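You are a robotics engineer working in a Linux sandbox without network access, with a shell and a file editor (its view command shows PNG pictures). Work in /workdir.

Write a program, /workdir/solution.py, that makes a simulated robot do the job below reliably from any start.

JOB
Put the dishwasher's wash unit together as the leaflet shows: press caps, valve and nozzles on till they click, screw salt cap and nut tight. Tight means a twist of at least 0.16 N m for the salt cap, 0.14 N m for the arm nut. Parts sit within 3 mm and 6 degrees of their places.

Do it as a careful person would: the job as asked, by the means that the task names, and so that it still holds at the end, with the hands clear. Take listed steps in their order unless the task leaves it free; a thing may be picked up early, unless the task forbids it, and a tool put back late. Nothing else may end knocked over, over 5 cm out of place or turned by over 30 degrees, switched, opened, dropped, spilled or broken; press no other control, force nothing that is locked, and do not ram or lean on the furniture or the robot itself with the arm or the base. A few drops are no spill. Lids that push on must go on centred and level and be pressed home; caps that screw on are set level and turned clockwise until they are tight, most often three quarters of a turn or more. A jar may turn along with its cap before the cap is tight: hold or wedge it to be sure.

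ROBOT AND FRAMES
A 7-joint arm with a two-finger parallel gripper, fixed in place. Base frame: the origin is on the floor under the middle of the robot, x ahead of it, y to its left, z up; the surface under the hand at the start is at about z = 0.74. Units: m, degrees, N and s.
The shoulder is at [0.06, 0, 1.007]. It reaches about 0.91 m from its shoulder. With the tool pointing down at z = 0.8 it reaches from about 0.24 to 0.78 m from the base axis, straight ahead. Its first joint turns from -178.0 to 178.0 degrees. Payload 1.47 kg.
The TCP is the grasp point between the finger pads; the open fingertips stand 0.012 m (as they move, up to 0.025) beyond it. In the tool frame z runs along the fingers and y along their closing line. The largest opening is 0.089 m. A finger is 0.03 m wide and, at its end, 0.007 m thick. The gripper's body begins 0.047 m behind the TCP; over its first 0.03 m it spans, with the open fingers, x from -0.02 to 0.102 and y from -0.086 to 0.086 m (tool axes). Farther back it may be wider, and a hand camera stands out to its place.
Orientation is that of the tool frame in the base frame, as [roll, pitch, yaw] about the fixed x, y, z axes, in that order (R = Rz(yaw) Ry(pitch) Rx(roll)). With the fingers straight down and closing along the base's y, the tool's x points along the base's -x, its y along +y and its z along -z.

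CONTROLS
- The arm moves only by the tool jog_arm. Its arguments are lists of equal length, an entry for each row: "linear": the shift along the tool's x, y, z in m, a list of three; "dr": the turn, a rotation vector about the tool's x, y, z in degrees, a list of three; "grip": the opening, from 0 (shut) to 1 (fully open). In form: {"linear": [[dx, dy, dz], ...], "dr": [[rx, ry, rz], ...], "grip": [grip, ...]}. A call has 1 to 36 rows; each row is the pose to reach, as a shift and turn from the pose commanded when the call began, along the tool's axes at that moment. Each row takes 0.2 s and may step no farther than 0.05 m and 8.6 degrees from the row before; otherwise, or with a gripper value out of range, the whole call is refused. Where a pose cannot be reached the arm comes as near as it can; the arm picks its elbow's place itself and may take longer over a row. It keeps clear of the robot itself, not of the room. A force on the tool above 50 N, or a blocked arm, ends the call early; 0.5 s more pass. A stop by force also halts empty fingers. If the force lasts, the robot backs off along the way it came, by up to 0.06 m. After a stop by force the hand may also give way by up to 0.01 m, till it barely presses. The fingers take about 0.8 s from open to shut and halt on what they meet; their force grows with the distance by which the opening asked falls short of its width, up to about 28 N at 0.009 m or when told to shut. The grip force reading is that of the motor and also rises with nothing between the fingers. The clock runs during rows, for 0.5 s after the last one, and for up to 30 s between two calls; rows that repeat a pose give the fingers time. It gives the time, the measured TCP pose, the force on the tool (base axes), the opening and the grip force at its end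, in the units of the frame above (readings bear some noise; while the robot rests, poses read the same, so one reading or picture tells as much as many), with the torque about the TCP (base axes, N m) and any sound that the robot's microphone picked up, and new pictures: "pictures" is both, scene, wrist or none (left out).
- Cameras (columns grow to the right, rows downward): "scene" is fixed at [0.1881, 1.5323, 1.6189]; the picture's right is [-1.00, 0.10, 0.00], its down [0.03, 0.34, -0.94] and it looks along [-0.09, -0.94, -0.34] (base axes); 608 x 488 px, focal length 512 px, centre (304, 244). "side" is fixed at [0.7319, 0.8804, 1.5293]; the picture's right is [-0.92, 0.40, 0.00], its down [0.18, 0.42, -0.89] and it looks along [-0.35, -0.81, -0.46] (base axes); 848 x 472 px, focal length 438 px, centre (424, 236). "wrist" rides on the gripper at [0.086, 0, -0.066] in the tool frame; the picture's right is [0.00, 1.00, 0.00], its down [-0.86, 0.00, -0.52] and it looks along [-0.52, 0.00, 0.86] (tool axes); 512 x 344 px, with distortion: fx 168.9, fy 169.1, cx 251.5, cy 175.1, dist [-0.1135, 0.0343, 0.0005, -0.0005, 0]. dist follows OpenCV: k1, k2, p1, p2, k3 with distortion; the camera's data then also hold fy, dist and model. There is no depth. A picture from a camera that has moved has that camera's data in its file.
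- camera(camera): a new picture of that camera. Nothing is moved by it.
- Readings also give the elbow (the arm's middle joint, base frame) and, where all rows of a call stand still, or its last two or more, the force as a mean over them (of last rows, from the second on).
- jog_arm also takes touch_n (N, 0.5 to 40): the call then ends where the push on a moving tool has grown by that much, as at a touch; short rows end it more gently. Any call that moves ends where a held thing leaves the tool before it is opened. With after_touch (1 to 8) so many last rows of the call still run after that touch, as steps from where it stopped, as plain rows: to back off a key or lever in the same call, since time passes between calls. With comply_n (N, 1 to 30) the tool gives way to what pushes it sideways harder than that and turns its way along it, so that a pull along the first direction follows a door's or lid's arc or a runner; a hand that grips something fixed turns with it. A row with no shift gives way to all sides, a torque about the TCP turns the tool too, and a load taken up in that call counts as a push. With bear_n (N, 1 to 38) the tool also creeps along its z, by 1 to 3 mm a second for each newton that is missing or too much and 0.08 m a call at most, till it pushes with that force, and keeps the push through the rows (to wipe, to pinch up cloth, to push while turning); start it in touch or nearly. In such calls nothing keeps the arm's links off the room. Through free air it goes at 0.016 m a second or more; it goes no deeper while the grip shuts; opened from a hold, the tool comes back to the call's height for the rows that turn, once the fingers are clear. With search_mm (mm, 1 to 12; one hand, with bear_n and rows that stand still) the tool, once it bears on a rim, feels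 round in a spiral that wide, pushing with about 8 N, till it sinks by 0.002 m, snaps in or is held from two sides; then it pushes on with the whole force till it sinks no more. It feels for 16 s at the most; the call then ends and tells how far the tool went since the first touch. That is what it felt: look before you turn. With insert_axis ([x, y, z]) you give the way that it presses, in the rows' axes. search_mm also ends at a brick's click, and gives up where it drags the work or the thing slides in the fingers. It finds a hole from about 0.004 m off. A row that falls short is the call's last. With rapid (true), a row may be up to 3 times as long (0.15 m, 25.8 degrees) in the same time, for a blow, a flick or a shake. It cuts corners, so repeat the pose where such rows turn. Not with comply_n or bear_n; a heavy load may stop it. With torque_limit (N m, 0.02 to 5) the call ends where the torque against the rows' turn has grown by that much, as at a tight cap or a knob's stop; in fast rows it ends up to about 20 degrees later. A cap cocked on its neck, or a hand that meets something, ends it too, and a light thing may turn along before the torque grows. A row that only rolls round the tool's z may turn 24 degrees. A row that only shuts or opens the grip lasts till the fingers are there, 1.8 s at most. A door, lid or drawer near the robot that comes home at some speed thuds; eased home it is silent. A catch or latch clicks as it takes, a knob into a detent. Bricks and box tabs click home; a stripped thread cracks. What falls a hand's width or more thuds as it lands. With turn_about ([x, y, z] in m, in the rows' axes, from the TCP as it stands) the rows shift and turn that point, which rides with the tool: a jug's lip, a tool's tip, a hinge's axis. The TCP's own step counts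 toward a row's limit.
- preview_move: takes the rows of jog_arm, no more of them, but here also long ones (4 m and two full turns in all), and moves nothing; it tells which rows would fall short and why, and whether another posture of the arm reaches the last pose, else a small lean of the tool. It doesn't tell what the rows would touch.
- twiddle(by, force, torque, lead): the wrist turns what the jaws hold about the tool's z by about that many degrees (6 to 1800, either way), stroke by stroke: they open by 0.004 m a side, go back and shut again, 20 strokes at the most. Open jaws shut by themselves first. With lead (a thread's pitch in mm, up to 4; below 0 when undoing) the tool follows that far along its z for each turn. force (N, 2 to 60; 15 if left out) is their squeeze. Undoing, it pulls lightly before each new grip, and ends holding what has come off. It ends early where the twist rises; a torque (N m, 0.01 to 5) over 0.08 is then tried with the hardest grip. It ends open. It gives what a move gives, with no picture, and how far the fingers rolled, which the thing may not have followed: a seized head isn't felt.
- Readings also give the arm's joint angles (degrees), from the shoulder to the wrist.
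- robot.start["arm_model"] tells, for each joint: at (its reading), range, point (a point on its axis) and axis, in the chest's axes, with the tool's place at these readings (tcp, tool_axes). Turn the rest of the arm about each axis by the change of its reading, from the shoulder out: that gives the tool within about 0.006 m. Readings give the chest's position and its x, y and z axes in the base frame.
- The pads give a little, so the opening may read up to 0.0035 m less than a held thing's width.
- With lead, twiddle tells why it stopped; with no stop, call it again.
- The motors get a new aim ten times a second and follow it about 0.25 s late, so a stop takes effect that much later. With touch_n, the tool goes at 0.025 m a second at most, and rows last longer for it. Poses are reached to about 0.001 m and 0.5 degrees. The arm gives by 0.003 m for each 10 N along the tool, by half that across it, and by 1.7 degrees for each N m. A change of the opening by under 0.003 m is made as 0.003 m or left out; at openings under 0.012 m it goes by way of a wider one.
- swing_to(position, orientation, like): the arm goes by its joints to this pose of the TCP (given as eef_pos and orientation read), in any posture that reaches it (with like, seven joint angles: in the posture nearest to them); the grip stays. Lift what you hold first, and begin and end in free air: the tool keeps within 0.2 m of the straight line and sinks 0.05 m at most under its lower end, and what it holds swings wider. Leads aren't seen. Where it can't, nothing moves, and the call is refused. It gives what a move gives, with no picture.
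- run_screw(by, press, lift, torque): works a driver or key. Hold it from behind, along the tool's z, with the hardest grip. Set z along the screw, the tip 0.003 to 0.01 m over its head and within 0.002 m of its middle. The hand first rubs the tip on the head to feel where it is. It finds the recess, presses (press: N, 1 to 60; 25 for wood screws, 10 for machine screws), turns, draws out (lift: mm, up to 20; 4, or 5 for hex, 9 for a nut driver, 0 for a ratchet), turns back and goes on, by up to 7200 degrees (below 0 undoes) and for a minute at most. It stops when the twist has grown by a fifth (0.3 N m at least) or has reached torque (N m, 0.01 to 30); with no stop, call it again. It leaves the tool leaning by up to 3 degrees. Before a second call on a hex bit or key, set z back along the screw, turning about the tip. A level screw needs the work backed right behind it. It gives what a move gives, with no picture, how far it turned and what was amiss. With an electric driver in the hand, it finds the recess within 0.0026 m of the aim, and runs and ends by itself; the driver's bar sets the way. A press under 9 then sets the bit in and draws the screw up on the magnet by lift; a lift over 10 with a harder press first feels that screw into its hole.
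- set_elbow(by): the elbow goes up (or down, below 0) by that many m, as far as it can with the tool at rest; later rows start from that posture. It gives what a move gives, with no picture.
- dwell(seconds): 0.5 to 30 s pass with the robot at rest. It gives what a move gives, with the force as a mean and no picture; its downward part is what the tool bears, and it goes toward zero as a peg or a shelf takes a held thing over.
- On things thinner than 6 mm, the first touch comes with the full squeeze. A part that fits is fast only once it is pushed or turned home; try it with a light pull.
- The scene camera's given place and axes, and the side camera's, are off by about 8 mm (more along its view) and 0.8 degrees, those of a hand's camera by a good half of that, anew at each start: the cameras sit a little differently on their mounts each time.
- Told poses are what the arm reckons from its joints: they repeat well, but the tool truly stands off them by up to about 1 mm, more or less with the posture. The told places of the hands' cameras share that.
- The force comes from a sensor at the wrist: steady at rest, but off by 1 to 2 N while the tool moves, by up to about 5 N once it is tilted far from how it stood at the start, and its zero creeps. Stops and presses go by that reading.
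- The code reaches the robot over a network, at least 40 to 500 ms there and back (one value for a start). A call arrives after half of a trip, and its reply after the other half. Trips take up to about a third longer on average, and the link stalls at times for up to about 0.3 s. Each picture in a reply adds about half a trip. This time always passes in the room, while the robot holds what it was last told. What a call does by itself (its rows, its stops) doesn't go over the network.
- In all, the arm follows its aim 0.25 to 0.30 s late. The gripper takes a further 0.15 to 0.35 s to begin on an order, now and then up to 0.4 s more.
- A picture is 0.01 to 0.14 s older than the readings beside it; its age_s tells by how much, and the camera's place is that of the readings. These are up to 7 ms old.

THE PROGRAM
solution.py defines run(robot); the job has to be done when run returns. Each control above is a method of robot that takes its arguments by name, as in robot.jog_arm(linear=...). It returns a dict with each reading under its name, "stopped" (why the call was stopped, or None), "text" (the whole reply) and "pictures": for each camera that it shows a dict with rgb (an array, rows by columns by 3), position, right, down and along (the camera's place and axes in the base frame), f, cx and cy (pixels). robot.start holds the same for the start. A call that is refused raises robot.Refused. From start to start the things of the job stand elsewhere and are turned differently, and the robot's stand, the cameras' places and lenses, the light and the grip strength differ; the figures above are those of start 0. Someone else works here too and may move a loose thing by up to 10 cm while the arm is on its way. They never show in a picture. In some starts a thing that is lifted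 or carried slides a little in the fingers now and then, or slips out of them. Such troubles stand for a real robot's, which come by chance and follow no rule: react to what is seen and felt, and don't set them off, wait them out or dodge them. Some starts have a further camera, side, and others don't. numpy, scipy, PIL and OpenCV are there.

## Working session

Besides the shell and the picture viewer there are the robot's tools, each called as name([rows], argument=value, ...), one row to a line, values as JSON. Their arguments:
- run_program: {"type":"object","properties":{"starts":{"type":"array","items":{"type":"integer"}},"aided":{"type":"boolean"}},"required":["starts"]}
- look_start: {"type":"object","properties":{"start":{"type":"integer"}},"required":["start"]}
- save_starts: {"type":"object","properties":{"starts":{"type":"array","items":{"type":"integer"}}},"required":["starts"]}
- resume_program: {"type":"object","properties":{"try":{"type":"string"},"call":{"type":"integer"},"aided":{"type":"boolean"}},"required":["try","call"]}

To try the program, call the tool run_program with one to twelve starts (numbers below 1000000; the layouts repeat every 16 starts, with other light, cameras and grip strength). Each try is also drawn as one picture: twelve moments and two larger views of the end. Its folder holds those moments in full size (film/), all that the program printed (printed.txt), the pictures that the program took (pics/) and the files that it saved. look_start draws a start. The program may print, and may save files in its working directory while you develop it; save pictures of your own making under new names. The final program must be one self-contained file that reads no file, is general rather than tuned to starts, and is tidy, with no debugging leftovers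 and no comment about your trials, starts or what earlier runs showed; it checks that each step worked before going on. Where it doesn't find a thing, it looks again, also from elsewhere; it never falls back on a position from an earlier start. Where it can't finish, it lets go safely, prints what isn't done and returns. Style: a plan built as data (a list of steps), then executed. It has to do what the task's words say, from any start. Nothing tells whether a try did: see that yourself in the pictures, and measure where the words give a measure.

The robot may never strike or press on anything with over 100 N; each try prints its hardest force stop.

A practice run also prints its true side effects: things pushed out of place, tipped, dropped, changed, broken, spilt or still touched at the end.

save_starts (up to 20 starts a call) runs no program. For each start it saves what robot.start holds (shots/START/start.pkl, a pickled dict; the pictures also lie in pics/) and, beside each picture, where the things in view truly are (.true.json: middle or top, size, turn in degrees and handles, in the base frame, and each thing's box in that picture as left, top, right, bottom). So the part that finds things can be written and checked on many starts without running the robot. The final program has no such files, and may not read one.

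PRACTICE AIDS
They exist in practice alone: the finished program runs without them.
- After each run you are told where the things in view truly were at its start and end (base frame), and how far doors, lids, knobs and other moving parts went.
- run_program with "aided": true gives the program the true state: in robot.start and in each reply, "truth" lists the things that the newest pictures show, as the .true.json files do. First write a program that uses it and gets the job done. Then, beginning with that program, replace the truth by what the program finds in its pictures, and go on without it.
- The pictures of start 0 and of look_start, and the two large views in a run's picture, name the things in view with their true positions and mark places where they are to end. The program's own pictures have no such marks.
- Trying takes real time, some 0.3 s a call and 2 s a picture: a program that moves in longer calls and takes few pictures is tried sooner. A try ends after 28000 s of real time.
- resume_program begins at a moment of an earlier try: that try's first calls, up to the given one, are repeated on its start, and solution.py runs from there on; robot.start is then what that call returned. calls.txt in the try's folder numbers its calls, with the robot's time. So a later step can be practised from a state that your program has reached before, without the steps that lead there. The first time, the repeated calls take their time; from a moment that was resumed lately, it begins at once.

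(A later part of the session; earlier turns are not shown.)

```bash
cd /workdir && cat src/00_head.py src/10_shapes.py
```

```text
"""Puts the dishwasher's wash unit together as its leaflet shows.

All things are found in the hand camera's pictures by fitting their known outlines. The camera's mount is
calibrated on the unit's base first. Then PLAN is worked through: each part is looked at, taken, checked in the
fingers, set on its seat by feel, pressed or screwed home, and checked in its place.

Lengths are metres and angles degrees, except in the tables of shapes and seats, which are in millimetres.
"""
import copy
import re
from dataclasses import dataclass, field, replace
from functools import cached_property

import cv2
import numpy as np
from scipy import ndimage
from scipy.optimize import linear_sum_assignment
from scipy.spatial.transform import Rotation

MM = 0.001
UP = np.array([0.0, 0.0, 1.0])
TABLE_Z = 0.74
SHOULDER = np.array([0.06, 0.0, 1.007])
CAMERA = np.array([0.086, 0.0, -0.066])
FULL_OPENING = 0.0888


# ---------------------------------------------------------------------------------------------------- geometry

def unit(v):
    return v / (np.linalg.norm(v, axis=-1, keepdims=True) + 1e-12)


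def turn(axis, degrees):
    return Rotation.from_rotvec(np.asarray(axis, float) * degrees, degrees=True).as_matrix()


def wrap(degrees, period=360.0):
    return (degrees + period / 2) % period - period / 2


def heading(v):
    return np.degrees(np.arctan2(v[1], v[0]))


def level(degrees):
    """The level unit vector with this heading."""
    return turn(UP, degrees)[:, 0]


def azimuth(point):
    return heading(point - SHOULDER)


def at_height(point, z):
    return np.array([point[0], point[1], z])


def apart(a, b):
    """The level distance of two points."""
    return float(np.hypot(a[0] - b[0], a[1] - b[1]))


@dataclass(frozen=True, eq=False)
class Pose:
    p: np.ndarray
    R: np.ndarray = field(default_factory=lambda: np.eye(3))

    def __call__(self, points):
        return np.asarray(points) @ self.R.T + self.p

    def __matmul__(self, other):
        return Pose(self(other.p), self.R @ other.R)

    def local(self, points):
        return (np.asarray(points) - self.p) @ self.R

    def inverse(self):
        return Pose(-self.p @ self.R, self.R.T)

    def moved(self, shift):
        return Pose(self.p + shift, self.R)

    def nudged(self, twist):
        """Shifted by twist[:3] and turned about its own origin by twist[3:] (radians), in the outer frame."""
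        return Pose(self.p + twist[:3], Rotation.from_rotvec(twist[3:]).as_matrix() @ self.R)

    def turned(self, axis, degrees, about):
        R = turn(axis, degrees)
        return Pose(about + R @ (self.p - about), R @ self.R)

    @property
    def yaw(self):
        return heading(self.R[:, 0])

    @property
    def lean(self):
        """The angle between its z axis and the vertical."""
        return float(np.degrees(np.arccos(np.clip(self.R[2, 2], -1, 1))))


def standing(point, yaw=0.0):
    return Pose(np.asarray(point, float), turn(UP, yaw))


def on_its_side(pose):
    return 45 < pose.lean < 135


def fingertip(opening):
    """How far the fingertips stand beyond the TCP; the fingers swing on links."""
    return np.sqrt(0.0547 ** 2 - (0.035 - (FULL_OPENING - opening) / 2) ** 2) - 0.030


# ------------------------------------------------------------------------------------------------------ shapes

def circle(r, z, x=0, y=0, outside=0):
    """An edge on an upward face; outside is +1 where it is brighter outside, -1 where darker, 0 where unknown."""
    a = np.linspace(0, 2 * np.pi, int(np.clip(2.5 * r, 16, 48)), endpoint=False)
    points = np.c_[x + r * np.cos(a), y + r * np.sin(a), z + 0 * a]
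    return points * MM, np.c_[np.sin(a), -np.cos(a), 0 * a], np.full(len(a), outside)


def polygon(corners, z, outside=0, spacing=5, trim=2):
    """Straight edges on an upward face, the corners given clockwise."""
    points, tangents = [], []
    for a, b in zip(corners, corners[1:] + corners[:1]):
        a, b = np.array([*a, z], float), np.array([*b, z], float)
        length = np.linalg.norm(b - a)
        along = np.linspace(trim, length - trim, max(2, int(length / spacing)))
        points.append(a + along[:, None] * unit(b - a))
        tangents.append(np.tile(unit(b - a), (len(along), 1)))
    points = np.vstack(points)
    return points * MM, np.vstack(tangents), np.full(len(points), outside)


def rectangle(length, width, z, x=0, y=0, **style):
    a, b = length / 2, width / 2
    return polygon([(x - a, y + b), (x + a, y + b), (x + a, y - b), (x - a, y - b)], z, **style)


def drum(r, z0, z1, x=0, y=0):
    return np.array([r, z0, z1, x, y]) * MM


def block(length, width, z0, z1, x=0, y=0):
    """A box as its middle and its half sizes."""
    return np.array([[x, y, (z0 + z1) / 2], [length / 2, width / 2, (z1 - z0) / 2]]) * MM


@dataclass(frozen=True, eq=False)
class Shape:
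    """A thing in its own frame, z up from its foot.

    Drums and blocks are its solids. The edges on its upward faces, the rims and sides of the outlined drums and
    the sides of the rods show in pictures, from close by the details too, and from below the underside's edges; so
    does its colour, at the points of face but not at those of ground."""
    drums: tuple = ()
    blocks: tuple = ()
    edges: tuple = ()
    details: tuple = ()
    underside: tuple = ()
    outlined: tuple = ()
    rods: tuple = ()
    colour: str = "grey"
    face: np.ndarray = None
    ground: np.ndarray = None
    period: float = 0

    def outline(self, eye):
        """The points, tangents and brightness signs of the edges that show from the eye."""
        edges = self.edges + (self.details if np.linalg.norm(eye) < 0.18 else ())
        found = [[column[eye[2] > edge[0][:, 2]] for column in edge] for edge in edges]
        found += [(points, -tangents, signs) for points, tangents, signs in self.underside if eye[2] < 0]
        for r, z0, z1, x, y in self.outlined:
            for z, outward in ((z1, 1), (z0, -1)):
                points, tangents, signs = circle(r / MM, z / MM, x / MM, y / MM)
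                in_front = ((eye - points) * (points - [x, y, z])).sum(1) > 0
                shown = in_front | (outward * (eye[2] - z) > 0)
                found.append((points[shown], tangents[shown], signs[shown]))
        for r, z0, z1, x, y in self.outlined + self.rods:
            distance = apart(eye, (x, y))
            if distance > 1.5 * r:
                heights = np.linspace(z0, z1, int((z1 - z0) / 0.003) + 2)[1:-1, None]
                for side in (1, -1):
                    rim = r * level(heading(eye - [x, y, 0]) + side * np.degrees(np.arccos(r / distance)))
                    found.append((rim + [x, y, 0] + heights * UP, np.tile(UP, (len(heights), 1)),
                                  np.zeros(len(heights))))
        return [np.concatenate(column) for column in zip(*found)]

    def hides(self, eye, points, margin):
        """Which points lie behind its solids, these grown by the margin, as seen from the eye."""
        rays = points - eye + 1e-9
        spans = []
        for r, z0, z1, x, y in self.drums:
            a, b = (rays[:, :2] ** 2).sum(1), rays[:, :2] @ (eye[:2] - [x, y])
            square = b * b - a * (apart(eye, (x, y)) ** 2 - (r + margin) ** 2)
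            root = np.sqrt(np.maximum(square, 0))
            ends = (np.array([[z0 - margin], [z1 + margin]]) - eye[2]) / rays[:, 2]
            spans.append((np.maximum((-b - root) / a, ends.min(0)), np.minimum((-b + root) / a, ends.max(0))))
        for middle, half in self.blocks:
            ends = (np.array([middle - half - margin, middle + half + margin])[:, None] - eye) / rays
            spans.append((ends.min(0).max(1), ends.max(0).min(1)))
        hidden = np.zeros(len(points), bool)
        for enter, leave in spans:
            hidden |= (enter < leave) & (enter < 1) & (leave > 0)
        return hidden

    def distance(self, points):
        """How far the points are from its solids; below 0 inside."""
        nearest = np.full(points.shape[:-1], np.inf)
        outside = [np.stack([np.hypot(points[..., 0] - x, points[..., 1] - y) - r,
                             abs(points[..., 2] - (z0 + z1) / 2) - (z1 - z0) / 2], -1)
                   for r, z0, z1, x, y in self.drums]
        outside += [abs(points - middle) - half for middle, half in self.blocks]
        for d in outside:
            nearest = np.minimum(nearest, np.linalg.norm(np.maximum(d, 0), axis=-1) + np.minimum(d.max(-1), 0))
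        return nearest

    @cached_property
    def skin(self):
        """Points spread over the tops and sides of its solids."""
        points = []
        for r, z0, z1, x, y in self.drums:
            points += [circle(k * r / MM, z / MM, x / MM, y / MM)[0][::int(1 / k)]
                       for z in np.linspace(z0, z1, int((z1 - z0) / 0.01) + 2) for k in (1, 0.4)]
        for middle, half in self.blocks:
            spacing = 0.006 if np.median(half) < 0.1 else 0.012
            axes = [np.linspace(-h, h, int(2 * h / spacing) + 2) for h in half]
            grid = np.stack(np.meshgrid(*axes), -1).reshape(-1, 3)
            points.append(middle + grid[(abs(grid[:, :2]) == half[:2]).any(1) | (grid[:, 2] == half[2])])
        return np.vstack(points)


def round_shape(colour, r, height, hole=0, bore=0, chamfer=0, under=(), rings=()):
    """A drum with a hole or spot in its top and a bore in its foot, perhaps chamfered, perhaps on a wider one."""
    walls = (drum(r, under[0][2] / MM if under else 0, height - chamfer), *under)
    crown = (drum(r - chamfer, height - chamfer, height),) if chamfer else ()
    mouth = (circle(hole, height, outside=1),) if hole else ()
    edges = rings + (mouth if hole > 2 else ())
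    details = (mouth if hole <= 2 else ()) + ((circle(r - chamfer, height),) if chamfer else ())
    face = np.vstack([circle(hole + k * (r - hole), height)[0] for k in (0.3, 0.5, 0.7)])
    return Shape(drums=crown + walls, outlined=walls, edges=edges, details=details,
                 underside=(circle(bore, 0, outside=1),) if bore else (), colour=colour, face=face,
                 ground=circle(walls[-1][0] / MM + 5, 0)[0])


def patch(xs, ys, z):
    return np.array([(x, y, z) for x in xs for y in ys]) * MM


DECK, BASE_SIZE = 40, (280, 190)
DRAIN, SOCKET, FLOAT_POST, SALT_NECK = (-94, 52), (-32, 60), (30, 60), (96, 52)
FILTER_WELL, RECESS, SPINDLE = (-88, -50), (72, -52), (0, 0)
WELLS = ((DRAIN, 20.5, 23.5, 10.2), (SOCKET, 8.3, 11.5, 8.1), (SALT_NECK, 16.9, 20.5, 13.2),
         (FILTER_WELL, 27.3, 30.5, 12.2))
SPIGOTS = (-109, -77, -45, 45, 77, 109)

BASE = Shape(
    blocks=(block(*BASE_SIZE, 0, DECK), block(16, 20, 12, 28, -94, 105), block(16, 20, 12, 28, 94, 105)),
    drums=(drum(5, DECK, DECK + 80), drum(4, DECK, DECK + 34, *FLOAT_POST), drum(3, DECK, DECK + 19, *DRAIN),
           *(drum(outer, DECK, DECK + rim, *at) for at, _, outer, rim in WELLS)),
    edges=(*(circle(inner, DECK + rim, *at, outside=1) for at, inner, _, rim in WELLS),
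           rectangle(88, 36, DECK + 0.2, *RECESS, outside=1),
           rectangle(266.5, 176.5, DECK + 0.4, outside=-1, trim=10)),
    rods=(drum(5, DECK + 10, DECK + 58),),
    face=patch(range(-120, 130, 10), (-12, 12, 22), DECK), period=360)
LEAFLET = Shape(blocks=(block(420, 297, -3, 0, 0, 148.5),), edges=(rectangle(420, 297, 0, 0, 148.5, spacing=10),),
                colour="paper", face=patch(range(-200, 210, 10), (4, 8), 0), period=360)
TRAY_FLOOR, TRAY_SIZE = 4, (308, 248)
TRAY = Shape(blocks=(*(block(308, 5, 0, 12, 0, y) for y in (-121.5, 121.5)),
                     *(block(5, 248, 0, 12, x, 0) for x in (-151.5, 151.5))),
             edges=(rectangle(308, 248, 12, spacing=8, trim=12),),
             colour="teal", face=patch(range(-140, 141, 20), (-110, -100, 100, 110), 12), period=180)
SIEVE = Shape(blocks=(block(100, 48, 0, 3), block(30, 11, 3, 22)), edges=(rectangle(100, 48, 3, spacing=3),),
              colour="mesh", face=patch((-42, -36, -30, -24, 24, 30, 36, 42), range(-16, 17, 4), 3),
              ground=rectangle(112, 60, 0)[0], period=180)
SPRAY_ARM = Shape(
    blocks=(block(240, 22, 0, 14), block(140, 28, 0, 14)),
    drums=(drum(18, 0, 14), *(drum(4, 14, 22, x) for x in SPIGOTS)),
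    edges=(circle(5.4, 14, outside=1), *(circle(3.8, 22, x, outside=-1) for x in SPIGOTS),
           polygon([(-120, 10.5), (0, 15.5), (120, 10.5), (120, -10.5), (0, -15.5), (-120, -10.5)], 14, trim=6)),
    rods=tuple(drum(4, 14, 22, x) for x in SPIGOTS),
    face=patch((-95, -90, -63, -58, -30, -20, 20, 30, 58, 63, 90, 95), (-6, 0, 6), 14),
    ground=rectangle(252, 48, 0, spacing=10)[0], period=180)


@dataclass(frozen=True, eq=False)
class Kind:
    """A kind of part: its shape, its top, how far below the top the fingers reach, its width across y and x, and
    whether it is the same either way up."""
    shape: Shape
    top: float
    hold: float
    widths: tuple
    reversible: bool = False

    @property
    def radius(self):
        return max(wall[0] for wall in self.shape.outlined)

    @cached_property
    def rests(self):
        """How it may rest on a floor, as (shape, pose): upright, and if it is round on its side and on its head."""
        upright = (self.shape, Pose(np.zeros(3)))
        if self.shape.period:
            return [upright]
        r, height = self.radius, self.top * MM
        wall = self.shape.outlined[-1]
        core = np.vstack([circle(0.45 * r / MM, k * wall[2] / MM)[0][::2] for k in (0.25, 0.5, 0.75)])
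        around = rectangle(self.top + 16, 2 * r / MM + 12, 0)[0]
        side = Pose(np.array([-height / 2, 0, r]), turn([0, 1, 0], 90))
        head = Pose(height * UP, turn([0, 1, 0], 180))
        lying = replace(self.shape, outlined=self.shape.drums, face=core, ground=side.local(around))
        overturned = replace(self.shape, face=self.shape.face * (1, 1, 0), ground=self.shape.ground + height * UP)
        return [upright, (lying, side), (overturned, head)][:3 - self.reversible]


KINDS = {
    "salt strainer": Kind(round_shape("green", 16, 26, rings=(circle(13.3, 26, outside=1),)), 26, 10, (32,)),
    "float": Kind(round_shape("white", 13, 20, hole=4.1, bore=4.1), 20, 15, (26,), reversible=True),
    "drain rotor": Kind(round_shape("yellow", 7, 25, hole=2.9, under=(drum(18, 0, 2),)), 25, 11, (14,)),
    "salt cap": Kind(round_shape("black", 26, 31, bore=21, chamfer=1.9), 31, 13, (51,)),
    "float cap": Kind(round_shape("green", 8, 15, bore=4.2, chamfer=1.9), 15, 11, (16,)),
    "drain cover": Kind(round_shape("white", 28, 30.5, bore=24), 31, 20, (56,)),
    "fine filter": Kind(round_shape("grey", 26.6, 32, hole=23.2), 32, 16, (53,)),
    "check valve": Kind(round_shape("red", 8, 26, hole=3.3, chamfer=1.9), 26, 14, (16,)),
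    "sump sieve": Kind(SIEVE, 22, 15, (11, 30)),
    "coarse filter": Kind(round_shape("blue", 7, 46, under=(drum(22.3, 0, 30),), rings=(circle(19.6, 30, outside=1),)),
                          46, 12, (14,)),
    "feed tower": Kind(round_shape("black", 15, 42, hole=5.9, bore=5.9), 42, 16, (30,), reversible=True),
    "bearing ring": Kind(round_shape("red", 13, 10, hole=5.9, bore=5.9), 10, 8, (26,), reversible=True),
    "spray arm": Kind(SPRAY_ARM, 14, 11, (36,)),
    "arm nut": Kind(round_shape("grey", 14, 18, bore=5.2, chamfer=1.9), 18, 13, (28,)),
    "blue nozzle": Kind(round_shape("blue", 8, 18, hole=1.4, bore=4.2, chamfer=1.9), 18, 13, (16,)),
    "orange nozzle": Kind(round_shape("orange", 8, 18, hole=1.4, bore=4.2, chamfer=1.9), 18, 13, (16,)),
}


# -------------------------------------------------------------------------------------------------------- the plan

@dataclass(frozen=True, eq=False)
class Step:
    """What is done, with which part, and the part's place on the base or on the part named by on.

    The heights are those of its foot over the deck: it passes over what it is to cover, meets its guide at entry,
    comes to rest there under a light push, and ends at home. A screw has a pitch and is tight at the torque."""
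    action: str
    part: str = ""
    at: tuple = None
    on: str = ""
    over: float = 0
    entry: float = 0
    rest: float = 0
    home: float = 0
    pitch: float = 0
    torque: float = 0

    def __str__(self):
        return f"{self.action} the {self.part or 'wash unit'}"


PLAN = [
    Step("survey"),
    Step("lay", "salt strainer", SALT_NECK, entry=13.2),
    Step("lay", "float", FLOAT_POST, entry=33.7),
    Step("lay", "drain rotor", DRAIN, entry=19),
    Step("screw", "salt cap", SALT_NECK, over=26, entry=14, rest=6.9, home=1, pitch=4, torque=0.16),
    Step("press", "float cap", FLOAT_POST, entry=33.7, rest=27.2, home=25.9),
    Step("press", "drain cover", DRAIN, over=25, entry=11, rest=1.3),
    Step("lay", "fine filter", FILTER_WELL, entry=12.2),
    Step("press", "check valve", SOCKET, entry=8.4, rest=8.4),
    Step("lay", "sump sieve", RECESS, entry=5.2),
    Step("lay", "coarse filter", FILTER_WELL, entry=32, rest=2.6, home=2.6),
    Step("lay", "feed tower", SPINDLE, entry=80),
    Step("lay", "bearing ring", SPINDLE, entry=80, rest=42, home=42),
    Step("lay", "spray arm", SPINDLE, entry=80, rest=52, home=52),
    Step("screw", "arm nut", SPINDLE, entry=80, rest=76.5, home=69.1, pitch=1.25, torque=0.14),
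    *(Step("press", f"{colour} nozzle", (side * x, 0), on="spray arm", entry=74.2, rest=74.2, home=66)
      for colour, x in (("blue", 45), ("blue", 77), ("orange", 109)) for side in (-1, 1)),
    Step("align", "spray arm"),
    Step("inspect"),
]
```

```bash
cd /workdir && cat src/20_vision.py
```

```text
# ---------------------------------------------------------------------------------------------------- pictures

@dataclass(eq=False)
class Body:
    shape: Shape
    pose: Pose

    @property
    def skin(self):
        return self.pose(self.shape.skin)

    @property
    def lowest(self):
        return self.skin[:, 2].min()

    def gap_to(self, points):
        return self.shape.distance(self.pose.local(points)).min(initial=1.0)

    def overlaps(self, other):
        near, slack = apart(self.pose.p, other.pose.p) < 0.4, 0.005 if on_its_side(self.pose) else 0.0015
        return near and min(self.gap_to(other.skin), other.gap_to(self.skin)) < -slack


def sample(image, uv, how=cv2.INTER_LINEAR):
    """The image's values at these pixels."""
    count = uv.size // 2
    grid = np.zeros((count // 256 + 1, 256, 2), np.float32)
    grid.reshape(-1, 2)[:count] = uv.reshape(-1, 2)
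    values = cv2.remap(image, grid, None, how, borderMode=cv2.BORDER_REPLICATE)
    return values.reshape(-1, *image.shape[2:])[:count].reshape(uv.shape[:-1] + image.shape[2:])


def ramp(value, zero, one):
    return np.clip((value - zero) / (one - zero), 0, 1)


HUES = {"blue": (-0.33, 0.47), "yellow": (0.15, -0.72), "orange": (0.52, -0.55), "red": (0.8, -0.08),
        "green": (-0.45, -0.42), "teal": (-0.25, -0.06), "wood": (0.19, -0.25)}
LIGHTNESS = {"white": (0.15, 0.45, 8, 9), "grey": (-0.6, -0.25, 0.45, 0.75), "black": (-9, -8, -0.35, 0.05),
             "paper": (-9, -8, 8, 9), "mesh": (-1.0, -0.6, 8, 9)}


def colour_likeness(image, free, colour):
    """Hues are told by log(R/G) and log(B/G); neutral tones by their lightness against the ground nearby."""
    logs = np.log(image + 8)
    chroma = logs[..., ::2] - logs[..., 1:2]
    strength = np.linalg.norm(chroma, axis=2)

    def hue(name):
        typical = np.array(HUES[name])
        agreement = chroma @ unit(typical) / (strength + 1e-6)
        return ramp(strength / np.linalg.norm(typical), 0.45, 0.75) * ramp(agreement, 0.88, 0.96)

    if colour in HUES:
        return hue(colour).astype(np.float32)
    ground = (np.maximum(hue("teal"), hue("wood")) + 0.01) * free + 1e-6
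    light = ndimage.gaussian_filter((logs[..., 2] * ground)[::4, ::4], 6) / ndimage.gaussian_filter(ground[::4, ::4], 6)
    lightness = logs.max(2) - cv2.resize(light, image.shape[1::-1])
    a, b, c, d = LIGHTNESS[colour]
    return (ramp(strength, 0.22, 0.12) * ramp(lightness, a, b) * ramp(lightness, d, c)).astype(np.float32)


@dataclass(frozen=True, eq=False)
class Calibration:
    """The camera's pose against its told one, the steady offset in the tool's told place, and the colour of white."""
    mount: Pose = Pose(np.zeros(3))
    offset: tuple = (0, 0, 0)
    white: tuple = (1, 1, 1)


class Picture:
    """A picture of the hand camera, with the tool's pose and the part of it that the hand leaves free."""

    def __init__(self, reply, calibration):
        shot = reply["pictures"]["wrist"]
        self.image = cv2.GaussianBlur(shot["rgb"].astype(np.float32), (0, 0), 0.6)
        self.told = Pose(np.array(shot["position"]), np.column_stack([shot["right"], shot["down"], shot["along"]]))
        self.focal = np.array([shot["f"], shot.get("fy", shot["f"])])
        self.centre = np.array([shot["cx"], shot["cy"]]) - 0.5
        self.distortion = shot.get("dist", np.zeros(5))
        self.tool = tool_pose(reply)
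        self.opening = reply["grip_width"]
        self.adopt(calibration)

    def adopt(self, calibration):
        self.camera = self.told.moved(calibration.offset) @ calibration.mount
        self.white = calibration.white
        self.maps = {}
        self.free = np.zeros(self.image.shape[:2], np.uint8)
        self.free[4:262, 4:-4] = 1
        tip, inner = fingertip(self.opening), self.opening / 2
        for side in (1, -1):
            finger = [(x, side * y, z) for x in (-0.017, 0.017)
                      for y, z in ((inner - 0.001, tip + 0.002), (inner + 0.010, tip + 0.002),
                                   (inner - 0.001, tip - 0.04), (inner + 0.018, tip - 0.04))]
            link = [(x, side * y, z) for x in (-0.02, 0.022)
                    for y, z in ((inner - 0.001, tip - 0.036), (inner + 0.034, tip - 0.036),
                                 (0.01, -0.047), (inner + 0.05, -0.047))]
            for corners in (finger, link):
                hull = cv2.convexHull(self.project(self.tool(corners)).astype(np.int32))
                cv2.fillConvexPoly(self.free, hull, 0)

    def project(self, points):
        local = self.camera.local(points)
        depth = np.maximum(local[..., 2], 1e-3)
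        x, y = np.clip(local[..., 0] / depth, -4, 4), np.clip(local[..., 1] / depth, -4, 4)
        k1, k2, p1, p2, k3 = self.distortion
        r2 = x * x + y * y
        gain = 1 + r2 * (k1 + r2 * (k2 + r2 * k3))
        bent = np.stack([x * gain + 2 * p1 * x * y + p2 * (r2 + 2 * x * x),
                         y * gain + p1 * (r2 + 2 * y * y) + 2 * p2 * x * y], -1)
        return self.centre + self.focal * bent

    def shows(self, points, blockers=(), margin=0.0015):
        """Which points are in the picture, and hidden neither by the hand nor by the blockers."""
        shown = sample(self.free, self.project(points), cv2.INTER_NEAREST) > 0
        for other in blockers:
            hidden = other.shape.hides(other.pose.local(self.camera.p), other.pose.local(points).reshape(-1, 3), margin)
            shown &= ~hidden.reshape(shown.shape)
        return shown

    def tinted(self):
        """The picture in its hues alone, in which black and white look the same."""
        twin, balanced = copy.copy(self), (self.image / self.white).astype(np.float32)
        twin.image = 2.5 * (balanced - balanced.mean(2, keepdims=True))
        return twin

    def colours(self, points):
        return sample(self.image, self.project(points))

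    def likeness(self, colour):
        """For each pixel, 0 to 1: how well it agrees with the named colour."""
        if colour not in self.maps:
            self.maps[colour] = colour_likeness(self.image / self.white, self.free, colour)
        return self.maps[colour]

    def outline(self, body, blockers=()):
        """The body's edges as they should show here: points, pixels, pixel normals and brightness signs."""
        eye = body.pose.local(self.camera.p)
        points, tangents, signs = body.shape.outline(eye)
        placed = body.pose(points)
        shown = self.shows(placed, blockers) & ~body.shape.hides(eye, points, -0.0003)
        placed, tangents = placed[shown], tangents[shown] @ body.pose.R.T
        pixels = self.project(placed)
        along = unit(self.project(placed + 1e-4 * tangents) - pixels)
        return placed, pixels, np.c_[along[:, 1], -along[:, 0]], signs[shown]

    def edge_offsets(self, pixels, normals, signs, reach):
        """How far along each normal the best edge lies (pixels), and how strong it is."""
        steps = np.arange(-reach - 1, reach + 1.01, 0.25)
        line = pixels[:, None] + steps[None, :, None] * normals[:, None]
        across = normals[:, None, ::-1] * [0.8, -0.8]
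        profile = sum(sample(self.image, line + k * across, cv2.INTER_CUBIC) for k in (-1, 0, 1)) / 3
        strength = edge_strength(profile[:, 4:] - profile[:, :-4], signs[:, None])
        steps = steps[2:-2]
        before, here, after = strength[:, :-2], strength[:, 1:-1], strength[:, 2:]
        peaks = np.where((here >= before) & (here > after), here, 0)
        best = (peaks * np.exp(-(steps[1:-1] / reach) ** 2)).argmax(1)
        rows = np.arange(len(best))
        a, b, c = before[rows, best], here[rows, best], after[rows, best]
        return steps[best + 1] + 0.125 * np.clip((a - c) / (a - 2 * b + c - 1e-6), -1, 1), peaks[rows, best]


def edge_strength(slope, signs):
    return np.where(signs == 0, np.sqrt((slope ** 2).mean(-1)), slope.mean(-1) * signs)


def tool_pose(reply):
    return Pose(np.array(reply["eef_pos"], float),
                Rotation.from_euler("xyz", reply["orientation"], degrees=True).as_matrix())


# ---------------------------------------------------------------------------------------------- fitting outlines

WEAKEST_EDGE = 3.0
EDGE_NOISE = 0.5
LOOSE, FIXED = 1.0, 1e-5
ON_FLOOR = (0.01, 0.01, 0.0005, FIXED, FIXED, 0.1)
IN_PLACE = (0.001, 0.001, FIXED, FIXED, FIXED, 0.03)
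ON_SPINDLE = (0.0003, 0.0003, 0.001, FIXED, 0.01, 0.05)


def pixel_gradients(picture, points, normals):
    """How fast the points move along their normals in the picture as they are shifted (pixels a metre)."""
    pixels = picture.project(points)
    return np.column_stack([((picture.project(points + 1e-5 * axis) - pixels) * normals).sum(1) / 1e-5
                            for axis in np.eye(3)])


def edge_equations(picture, body, blockers, reach):
    """Weighted equations on the shift of the body's edge points: points, gradients, misses; and the counts."""
    points, pixels, normals, signs = picture.outline(body, blockers)
    if len(points) == 0:
        return points, points, np.zeros(0), np.zeros(2)
    offsets, strength = picture.edge_offsets(pixels, normals, signs, reach)
    trust = np.clip(strength / WEAKEST_EDGE - 0.7, 0, 1) / (1 + (offsets / (0.35 * reach)) ** 2)
    weight = np.sqrt(trust) / EDGE_NOISE
    matched = (strength > WEAKEST_EDGE) & (abs(offsets) < 0.9)
    gradients = pixel_gradients(picture, points, normals)
    return points, gradients * weight[:, None], offsets * weight, np.array([matched.sum(), len(points)])


def fit(body, pictures, spread, blockers=(), axes=np.eye(3), reaches=(4, 3, 2, 1.5, 1.5)):
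    """Moves the body onto its edges. spread tells how far it may shift along the axes and turn about them.

    Returns the body, the share of its edge points that match, and their number."""
    start, twist = body.pose, np.zeros(6)
    both = np.kron(np.eye(2), axes)
    prior = both @ np.diag(1 / np.asarray(spread, float) ** 2) @ both.T
    counts = np.zeros(2)
    for reach in reaches:
        normal, right, counts = prior.copy(), -prior @ twist, np.zeros(2)
        for picture in pictures:
            points, gradients, misses, count = edge_equations(picture, body, blockers, reach)
            rows = np.c_[gradients, np.cross(points - body.pose.p, gradients)]
            normal += rows.T @ rows
            right += rows.T @ misses
            counts += count
        twist += np.linalg.solve(normal, right)
        body = Body(body.shape, start.nudged(twist))
    return body, counts[0] / max(counts[1], 1), int(counts[1])


def likeliest(body, picture, poses, blockers=()):
    """The body at the one of these nearby poses at which most of its edges show."""
    points, _, normals, signs = picture.outline(body, blockers)
    if len(points) == 0:
        return body
    pixels = picture.project(np.array([pose(body.pose.local(points)) for pose in poses]))
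    slope = sample(picture.image, pixels + normals / 2) - sample(picture.image, pixels - normals / 2)
    votes = np.sqrt(np.clip(edge_strength(slope, signs), 0, 10 * WEAKEST_EDGE)).sum(1)
    return Body(body.shape, poses[votes.argmax()])


def locate(body, picture, blockers, rise=0.0007):
    """Fits a body that stands within a few millimetres of its pose; returns it and the share of matching edges."""
    if body.shape.colour == "mesh" and body.pose.p[2] < TABLE_Z + 0.02:
        picture = picture.tinted()
    steps = np.arange(-0.004, 0.0041, 0.0004)
    body = likeliest(body, picture, [body.pose.moved((x, y, 0)) for x in steps for y in steps], blockers)
    reaches = (4, 3, 2, 1.5, 1.5) if body.shape.period or on_its_side(body.pose) else (1.5, 1.5, 1.5)
    return fit(body, [picture], (0.01, 0.01, rise, FIXED, FIXED, 0.1), blockers, reaches=reaches)[:2]


def sight(body, picture, blockers=(), rise=0.001):
    """Fits a large body that may stand a centimetre off its pose, in several ways if need be; returns the best fit."""
    spread = (0.005, 0.005, rise, FIXED, FIXED, 0.03)
    found = [fit(body, [picture], spread, blockers)]
    if found[0][1] < 0.9:
        steps = np.arange(-0.012, 0.0121, 0.001)
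        poses = [body.pose.moved((x, y, z)) for x in steps for y in steps for z in (-rise, 0, rise)]
        found.append(fit(likeliest(body, picture, poses, blockers), [picture], spread, blockers))
        found.append(fit(body, [picture], spread, blockers, reaches=(12, 9, 6, 4, 3, 2, 1.5, 1.5)))
    return max(found, key=lambda entry: entry[1])


def posture(kind, pictures, place, blockers):
    """How a round part rests near this place, from close pictures, the first from above: its body and its match."""
    steps, found = np.arange(-0.01, 0.0101, 0.0008), []
    for shape, rest in kind.rests:
        for yaw in range(0, 360, 12) if on_its_side(rest) else [0]:
            pose = standing(place, yaw) @ rest
            poses = [pose.moved((x, y, 0)) for x in steps for y in steps]
            found.append(fit(likeliest(Body(shape, pose), pictures[0], poses, blockers), pictures, ON_FLOOR, blockers))
    lying = on_its_side(max(found, key=lambda entry: entry[1])[0].pose)
    found = [entry for entry in found if on_its_side(entry[0].pose) == lying]
    return max(found, key=lambda entry: (entry[1] - 0.5) * entry[2] + 4 * (entry[0].pose.lean < 45))[:2]


def has_slid(load, first, picture):
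    """Whether the body held in the tool's frame shows shifted between the first picture and this one."""
    region = np.zeros_like(first.free)
    cv2.fillConvexPoly(region, cv2.convexHull(first.project(first.tool(load.skin)).astype(np.int32)), 1)
    v, u = np.nonzero(cv2.dilate(region, np.ones((5, 1))) & cv2.erode(first.free, np.ones((7, 3))))
    before, now = (np.sqrt(abs(cv2.Sobel(np.log(p.image + 20), cv2.CV_32F, 0, 1)).sum(2)) for p in (first, picture))
    agreement = {shift: np.corrcoef(before[v, u], sample(now, np.c_[u, v + shift]))[0, 1]
                 for shift in np.arange(-9, 9.1, 0.25)}
    best = max(agreement, key=agreement.get)
    log('   slid', best, round(agreement[best], 2), round(agreement[0], 2))  #dev
    return abs(best) > 1.3 and agreement[best] > agreement[0] + 0.12


def reading_offset(pictures):
    """The part of the gap between the told places of tool and camera that does not turn with the tool."""
    rows = [np.c_[picture.tool.R, np.eye(3)] for picture in pictures] + [np.c_[np.zeros((3, 3)), 0.3 * np.eye(3)]]
    gaps = [picture.tool.p - picture.told.p for picture in pictures] + [np.zeros(3)]
    return np.linalg.lstsq(np.vstack(rows), np.concatenate(gaps), rcond=None)[0][3:]


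def calibrate(base, pictures, mount):
    """Fits the base's place on the table together with the camera's mount, from pictures at several wrist turns.

    The first rounds go by where the base is sighted in each picture alone, the last ones by its edges. Its grey deck
    is the measure of white. Returns the base's pose, the calibration and the share of matching edges."""
    offset, sightings = reading_offset(pictures), []
    for picture in pictures:
        picture.adopt(Calibration(mount, offset))
        seen, match, _ = sight(base, picture, rise=0.008)
        points, pixels, normals, _ = picture.outline(seen)
        sightings.append((seen.pose.local(points), pixels, normals, ramp(match, 0.55, 0.95) ** 2 / EDGE_NOISE))
    prior = np.diag(1 / np.array([LOOSE, LOOSE, 0.0003, FIXED, FIXED, LOOSE] + [0.01] * 3 + [0.02] * 3) ** 2)
    start, twist = base.pose, np.zeros(12)
    for reach in (None, None, 3, 2, 2, 1.5, 1.5):
        normal, right, counts = prior.copy(), -prior @ twist, np.zeros(2)
        for picture, (marks, pixels, normals, weight) in zip(pictures, sightings):
            picture.adopt(Calibration(mount.nudged(twist[6:]), offset))
            if reach:
                points, gradients, misses, count = edge_equations(picture, base, (), reach)
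                counts += count
            else:
                points = base.pose(marks)
                gradients = weight * pixel_gradients(picture, points, normals)
                misses = weight * ((pixels - picture.project(points)) * normals).sum(1)
            axes = picture.told.R
            rows = np.c_[gradients, np.cross(points - base.pose.p, gradients),
                         -gradients @ axes, -np.cross(points - picture.camera.p, gradients) @ axes]
            normal += rows.T @ rows
            right += rows.T @ misses
        twist += np.linalg.solve(normal, right)
        base = Body(base.shape, start.nudged(twist[:6]))
    face = base.pose(base.shape.face)
    white = np.median(np.vstack([picture.colours(face)[picture.shows(face)] for picture in pictures]), axis=0)
    tool_z = pictures[0].told.R.T @ pictures[0].tool.R[:, 2]
    calibration = Calibration(mount.nudged(twist[6:]).moved((base.pose.p[2] - TABLE_Z) * tool_z), offset,
                              white / white.mean())
    for picture in pictures:
        picture.adopt(calibration)
    return standing(at_height(base.pose.p, TABLE_Z), base.pose.yaw), calibration, counts[0] / max(counts[1], 1)


# ------------------------------------------------------------------------------------------------ finding things

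def templates(shape, rest, height, cell):
    """For each turn of the thing as it rests: kernels for its colour and for the run of its edges near this height."""
    points, tangents, _ = shape.outline(rest.local(10 * UP))
    points, tangents = rest(points), tangents @ rest.R.T
    near = (abs(points[:, 2] - height) < 0.016) & (abs(tangents[:, 2]) < 0.9)
    points, tangents, face = points[near], tangents[near], rest(shape.face)
    runs = np.arctan2(tangents[:, 1], tangents[:, 0])
    size = np.linalg.norm(points[:, :2], axis=1).max()
    half = int(size / cell) + 3
    period = shape.period or 180 * on_its_side(rest)

    def kernel(at, values):
        cells = np.rint(at[:, :2] / cell).astype(int).clip(-half, half) + half
        grid = np.zeros((2 * half + 1,) * 2, np.float32)
        np.add.at(grid, (cells[:, 1], cells[:, 0]), values / len(at))
        return grid

    for yaw in np.arange(0, period, min(20, np.degrees(2.5 * cell / size))) if period else [0]:
        R, doubled = turn(UP, yaw), 2 * (runs + np.radians(yaw))
        yield yaw, [kernel(face @ R.T, 1), *(kernel(points @ R.T, w) for w in (1, np.cos(doubled), np.sin(doubled)))]


def candidates(shape, rest, pictures, middle, radius, floor, blockers, cell, count):
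    """The likeliest poses of a thing that rests on this floor, from the pictures laid over one another at its top."""
    height = float(np.median(rest(shape.face)[:, 2]))
    steps = np.arange(-radius, radius, cell)
    grid = np.stack(np.meshgrid(middle[0] + steps, middle[1] + steps, floor + height), -1)[:, :, 0]
    colour, along, aslant, total = np.zeros((4, *grid.shape[:2]), np.float32)
    for picture in pictures:
        rays = grid - picture.camera.p
        steep = np.hypot(rays[..., 0], rays[..., 1]) < -1.7 * rays[..., 2]
        weight = steep * (rays[..., 2] / (rays ** 2).sum(-1)) ** 2
        weight[weight > 0] *= picture.shows(grid[weight > 0], blockers)
        pixels = picture.project(grid)
        view = cv2.GaussianBlur(np.log(sample(picture.image, pixels) + 20), (0, 0), 0.7)
        gx, gy = (cv2.Sobel(view, cv2.CV_32F, *order, scale=1 / 8) for order in ((1, 0), (0, 1)))
        energy = (gx ** 2 + gy ** 2).mean(2) + 0.02 ** 2
        colour += weight * sample(picture.likeness(shape.colour), pixels)
        along += weight * (gy ** 2 - gx ** 2).mean(2) / energy
        aslant += weight * -2 * (gx * gy).mean(2) / energy
        total += weight
    seen = (total > 0).astype(np.float32)
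    colour, along, aslant = (layer / (total + 1e-6) for layer in (colour, along, aslant))
    best, best_yaw = np.zeros((2, *seen.shape))
    for yaw, (face, edge, cosine, sine) in templates(shape, rest, height, cell):
        edges = cv2.filter2D(along, -1, cosine) + cv2.filter2D(aslant, -1, sine)
        score = np.maximum(edges, 0) * cv2.filter2D(colour, -1, face) / np.maximum(cv2.filter2D(seen, -1, edge), 0.6)
        best_yaw[score > best] = yaw
        best = np.maximum(best, score)
    peaks = np.argwhere((best == ndimage.maximum_filter(best, 9)) & (best > 0.04))
    peaks = sorted(map(tuple, peaks), key=lambda at: -best[at])[:count]
    return [standing(at_height(grid[at], floor), best_yaw[at]) @ rest for at in peaks]


def colour_share(body, pictures, blockers=(), points=None):
    """How much of the body's colour shows at its face, or at other points of its frame."""
    points = body.pose(body.shape.face if points is None else points)
    values = [sample(p.likeness(body.shape.colour), p.project(points))[p.shows(points, blockers)] for p in pictures]
    values = np.concatenate(values)
    return float(values.mean()) if len(values) else 0.0


def best_views(body, pictures, blockers, count=4):
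    """The pictures that show the body best."""
    face = body.pose(body.shape.face)

    def worth(picture):
        ray = face.mean(0) - picture.camera.p
        return picture.shows(face, blockers).mean() * (ray[2] / (ray @ ray)) ** 2

    ranked = sorted(pictures, key=worth, reverse=True)
    return [p for p in ranked[:count] if worth(p) >= 0.2 * worth(ranked[0])]


def judge(body, pictures, spread, blockers):
    """Fits the body; returns it and a score from 0 to 1 for how well its edges and its colour agree."""
    pictures = best_views(body, pictures, blockers)
    body, edges, count = fit(body, pictures, spread, blockers)
    score = edges * colour_share(body, pictures, blockers) ** 0.5 * min(1, count / 20)
    if body.shape.ground is not None and body.lowest < TABLE_Z + 0.02:
        score *= 1 - 0.6 * colour_share(body, pictures, [body, *blockers], body.shape.ground) ** 2
    return body, score


def refit(body, pictures, blockers):
    """Judges a body on a floor that may have been nudged by up to two centimetres."""
    steps = np.arange(-0.018, 0.0181, 0.001)
    poses = [body.pose.moved((x, y, 0)) for x in steps for y in steps]
    starts = body, likeliest(body, best_views(body, pictures, blockers)[0], poses, blockers)
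    unmoved, nudged = (judge(start, pictures, ON_FLOOR, blockers) for start in starts)
    return nudged if nudged[1] > max(unmoved[1] + 0.1, 0.5) else unmoved


def search(shape, pictures, middle, radius, blockers=(), rest=Pose(np.zeros(3)), floor=TABLE_Z + 0.002, cell=0.0015,
           count=4):
    """The places where a thing of this shape may be, as (score, body), the best first."""
    spread = [0.01, 0.01, 0.002, FIXED, FIXED, 0.1]
    found = [judge(Body(shape, pose), pictures, spread, blockers)[::-1]
             for pose in candidates(shape, rest, pictures, middle, radius, floor, blockers, cell, count)]
    return sorted(found, key=lambda entry: -entry[0])


def search_base(pictures, middle, radius):
    """The likeliest place of the base, whose ends look much alike, and the share of its edges that match there."""
    found = [(Body(BASE, Pose(middle)), 0, 0)]
    for _, base in search(BASE, pictures, middle, radius, floor=TABLE_Z, cell=0.004, count=3)[:2]:
        picture = best_views(base, pictures, ())[0]
        found += [sight(Body(BASE, base.pose @ standing((0, 0, 0), yaw)), picture, rise=0.01) for yaw in (0, 180)]
    return max(found, key=lambda entry: entry[1] * (entry[2] > 100))[:2]
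```

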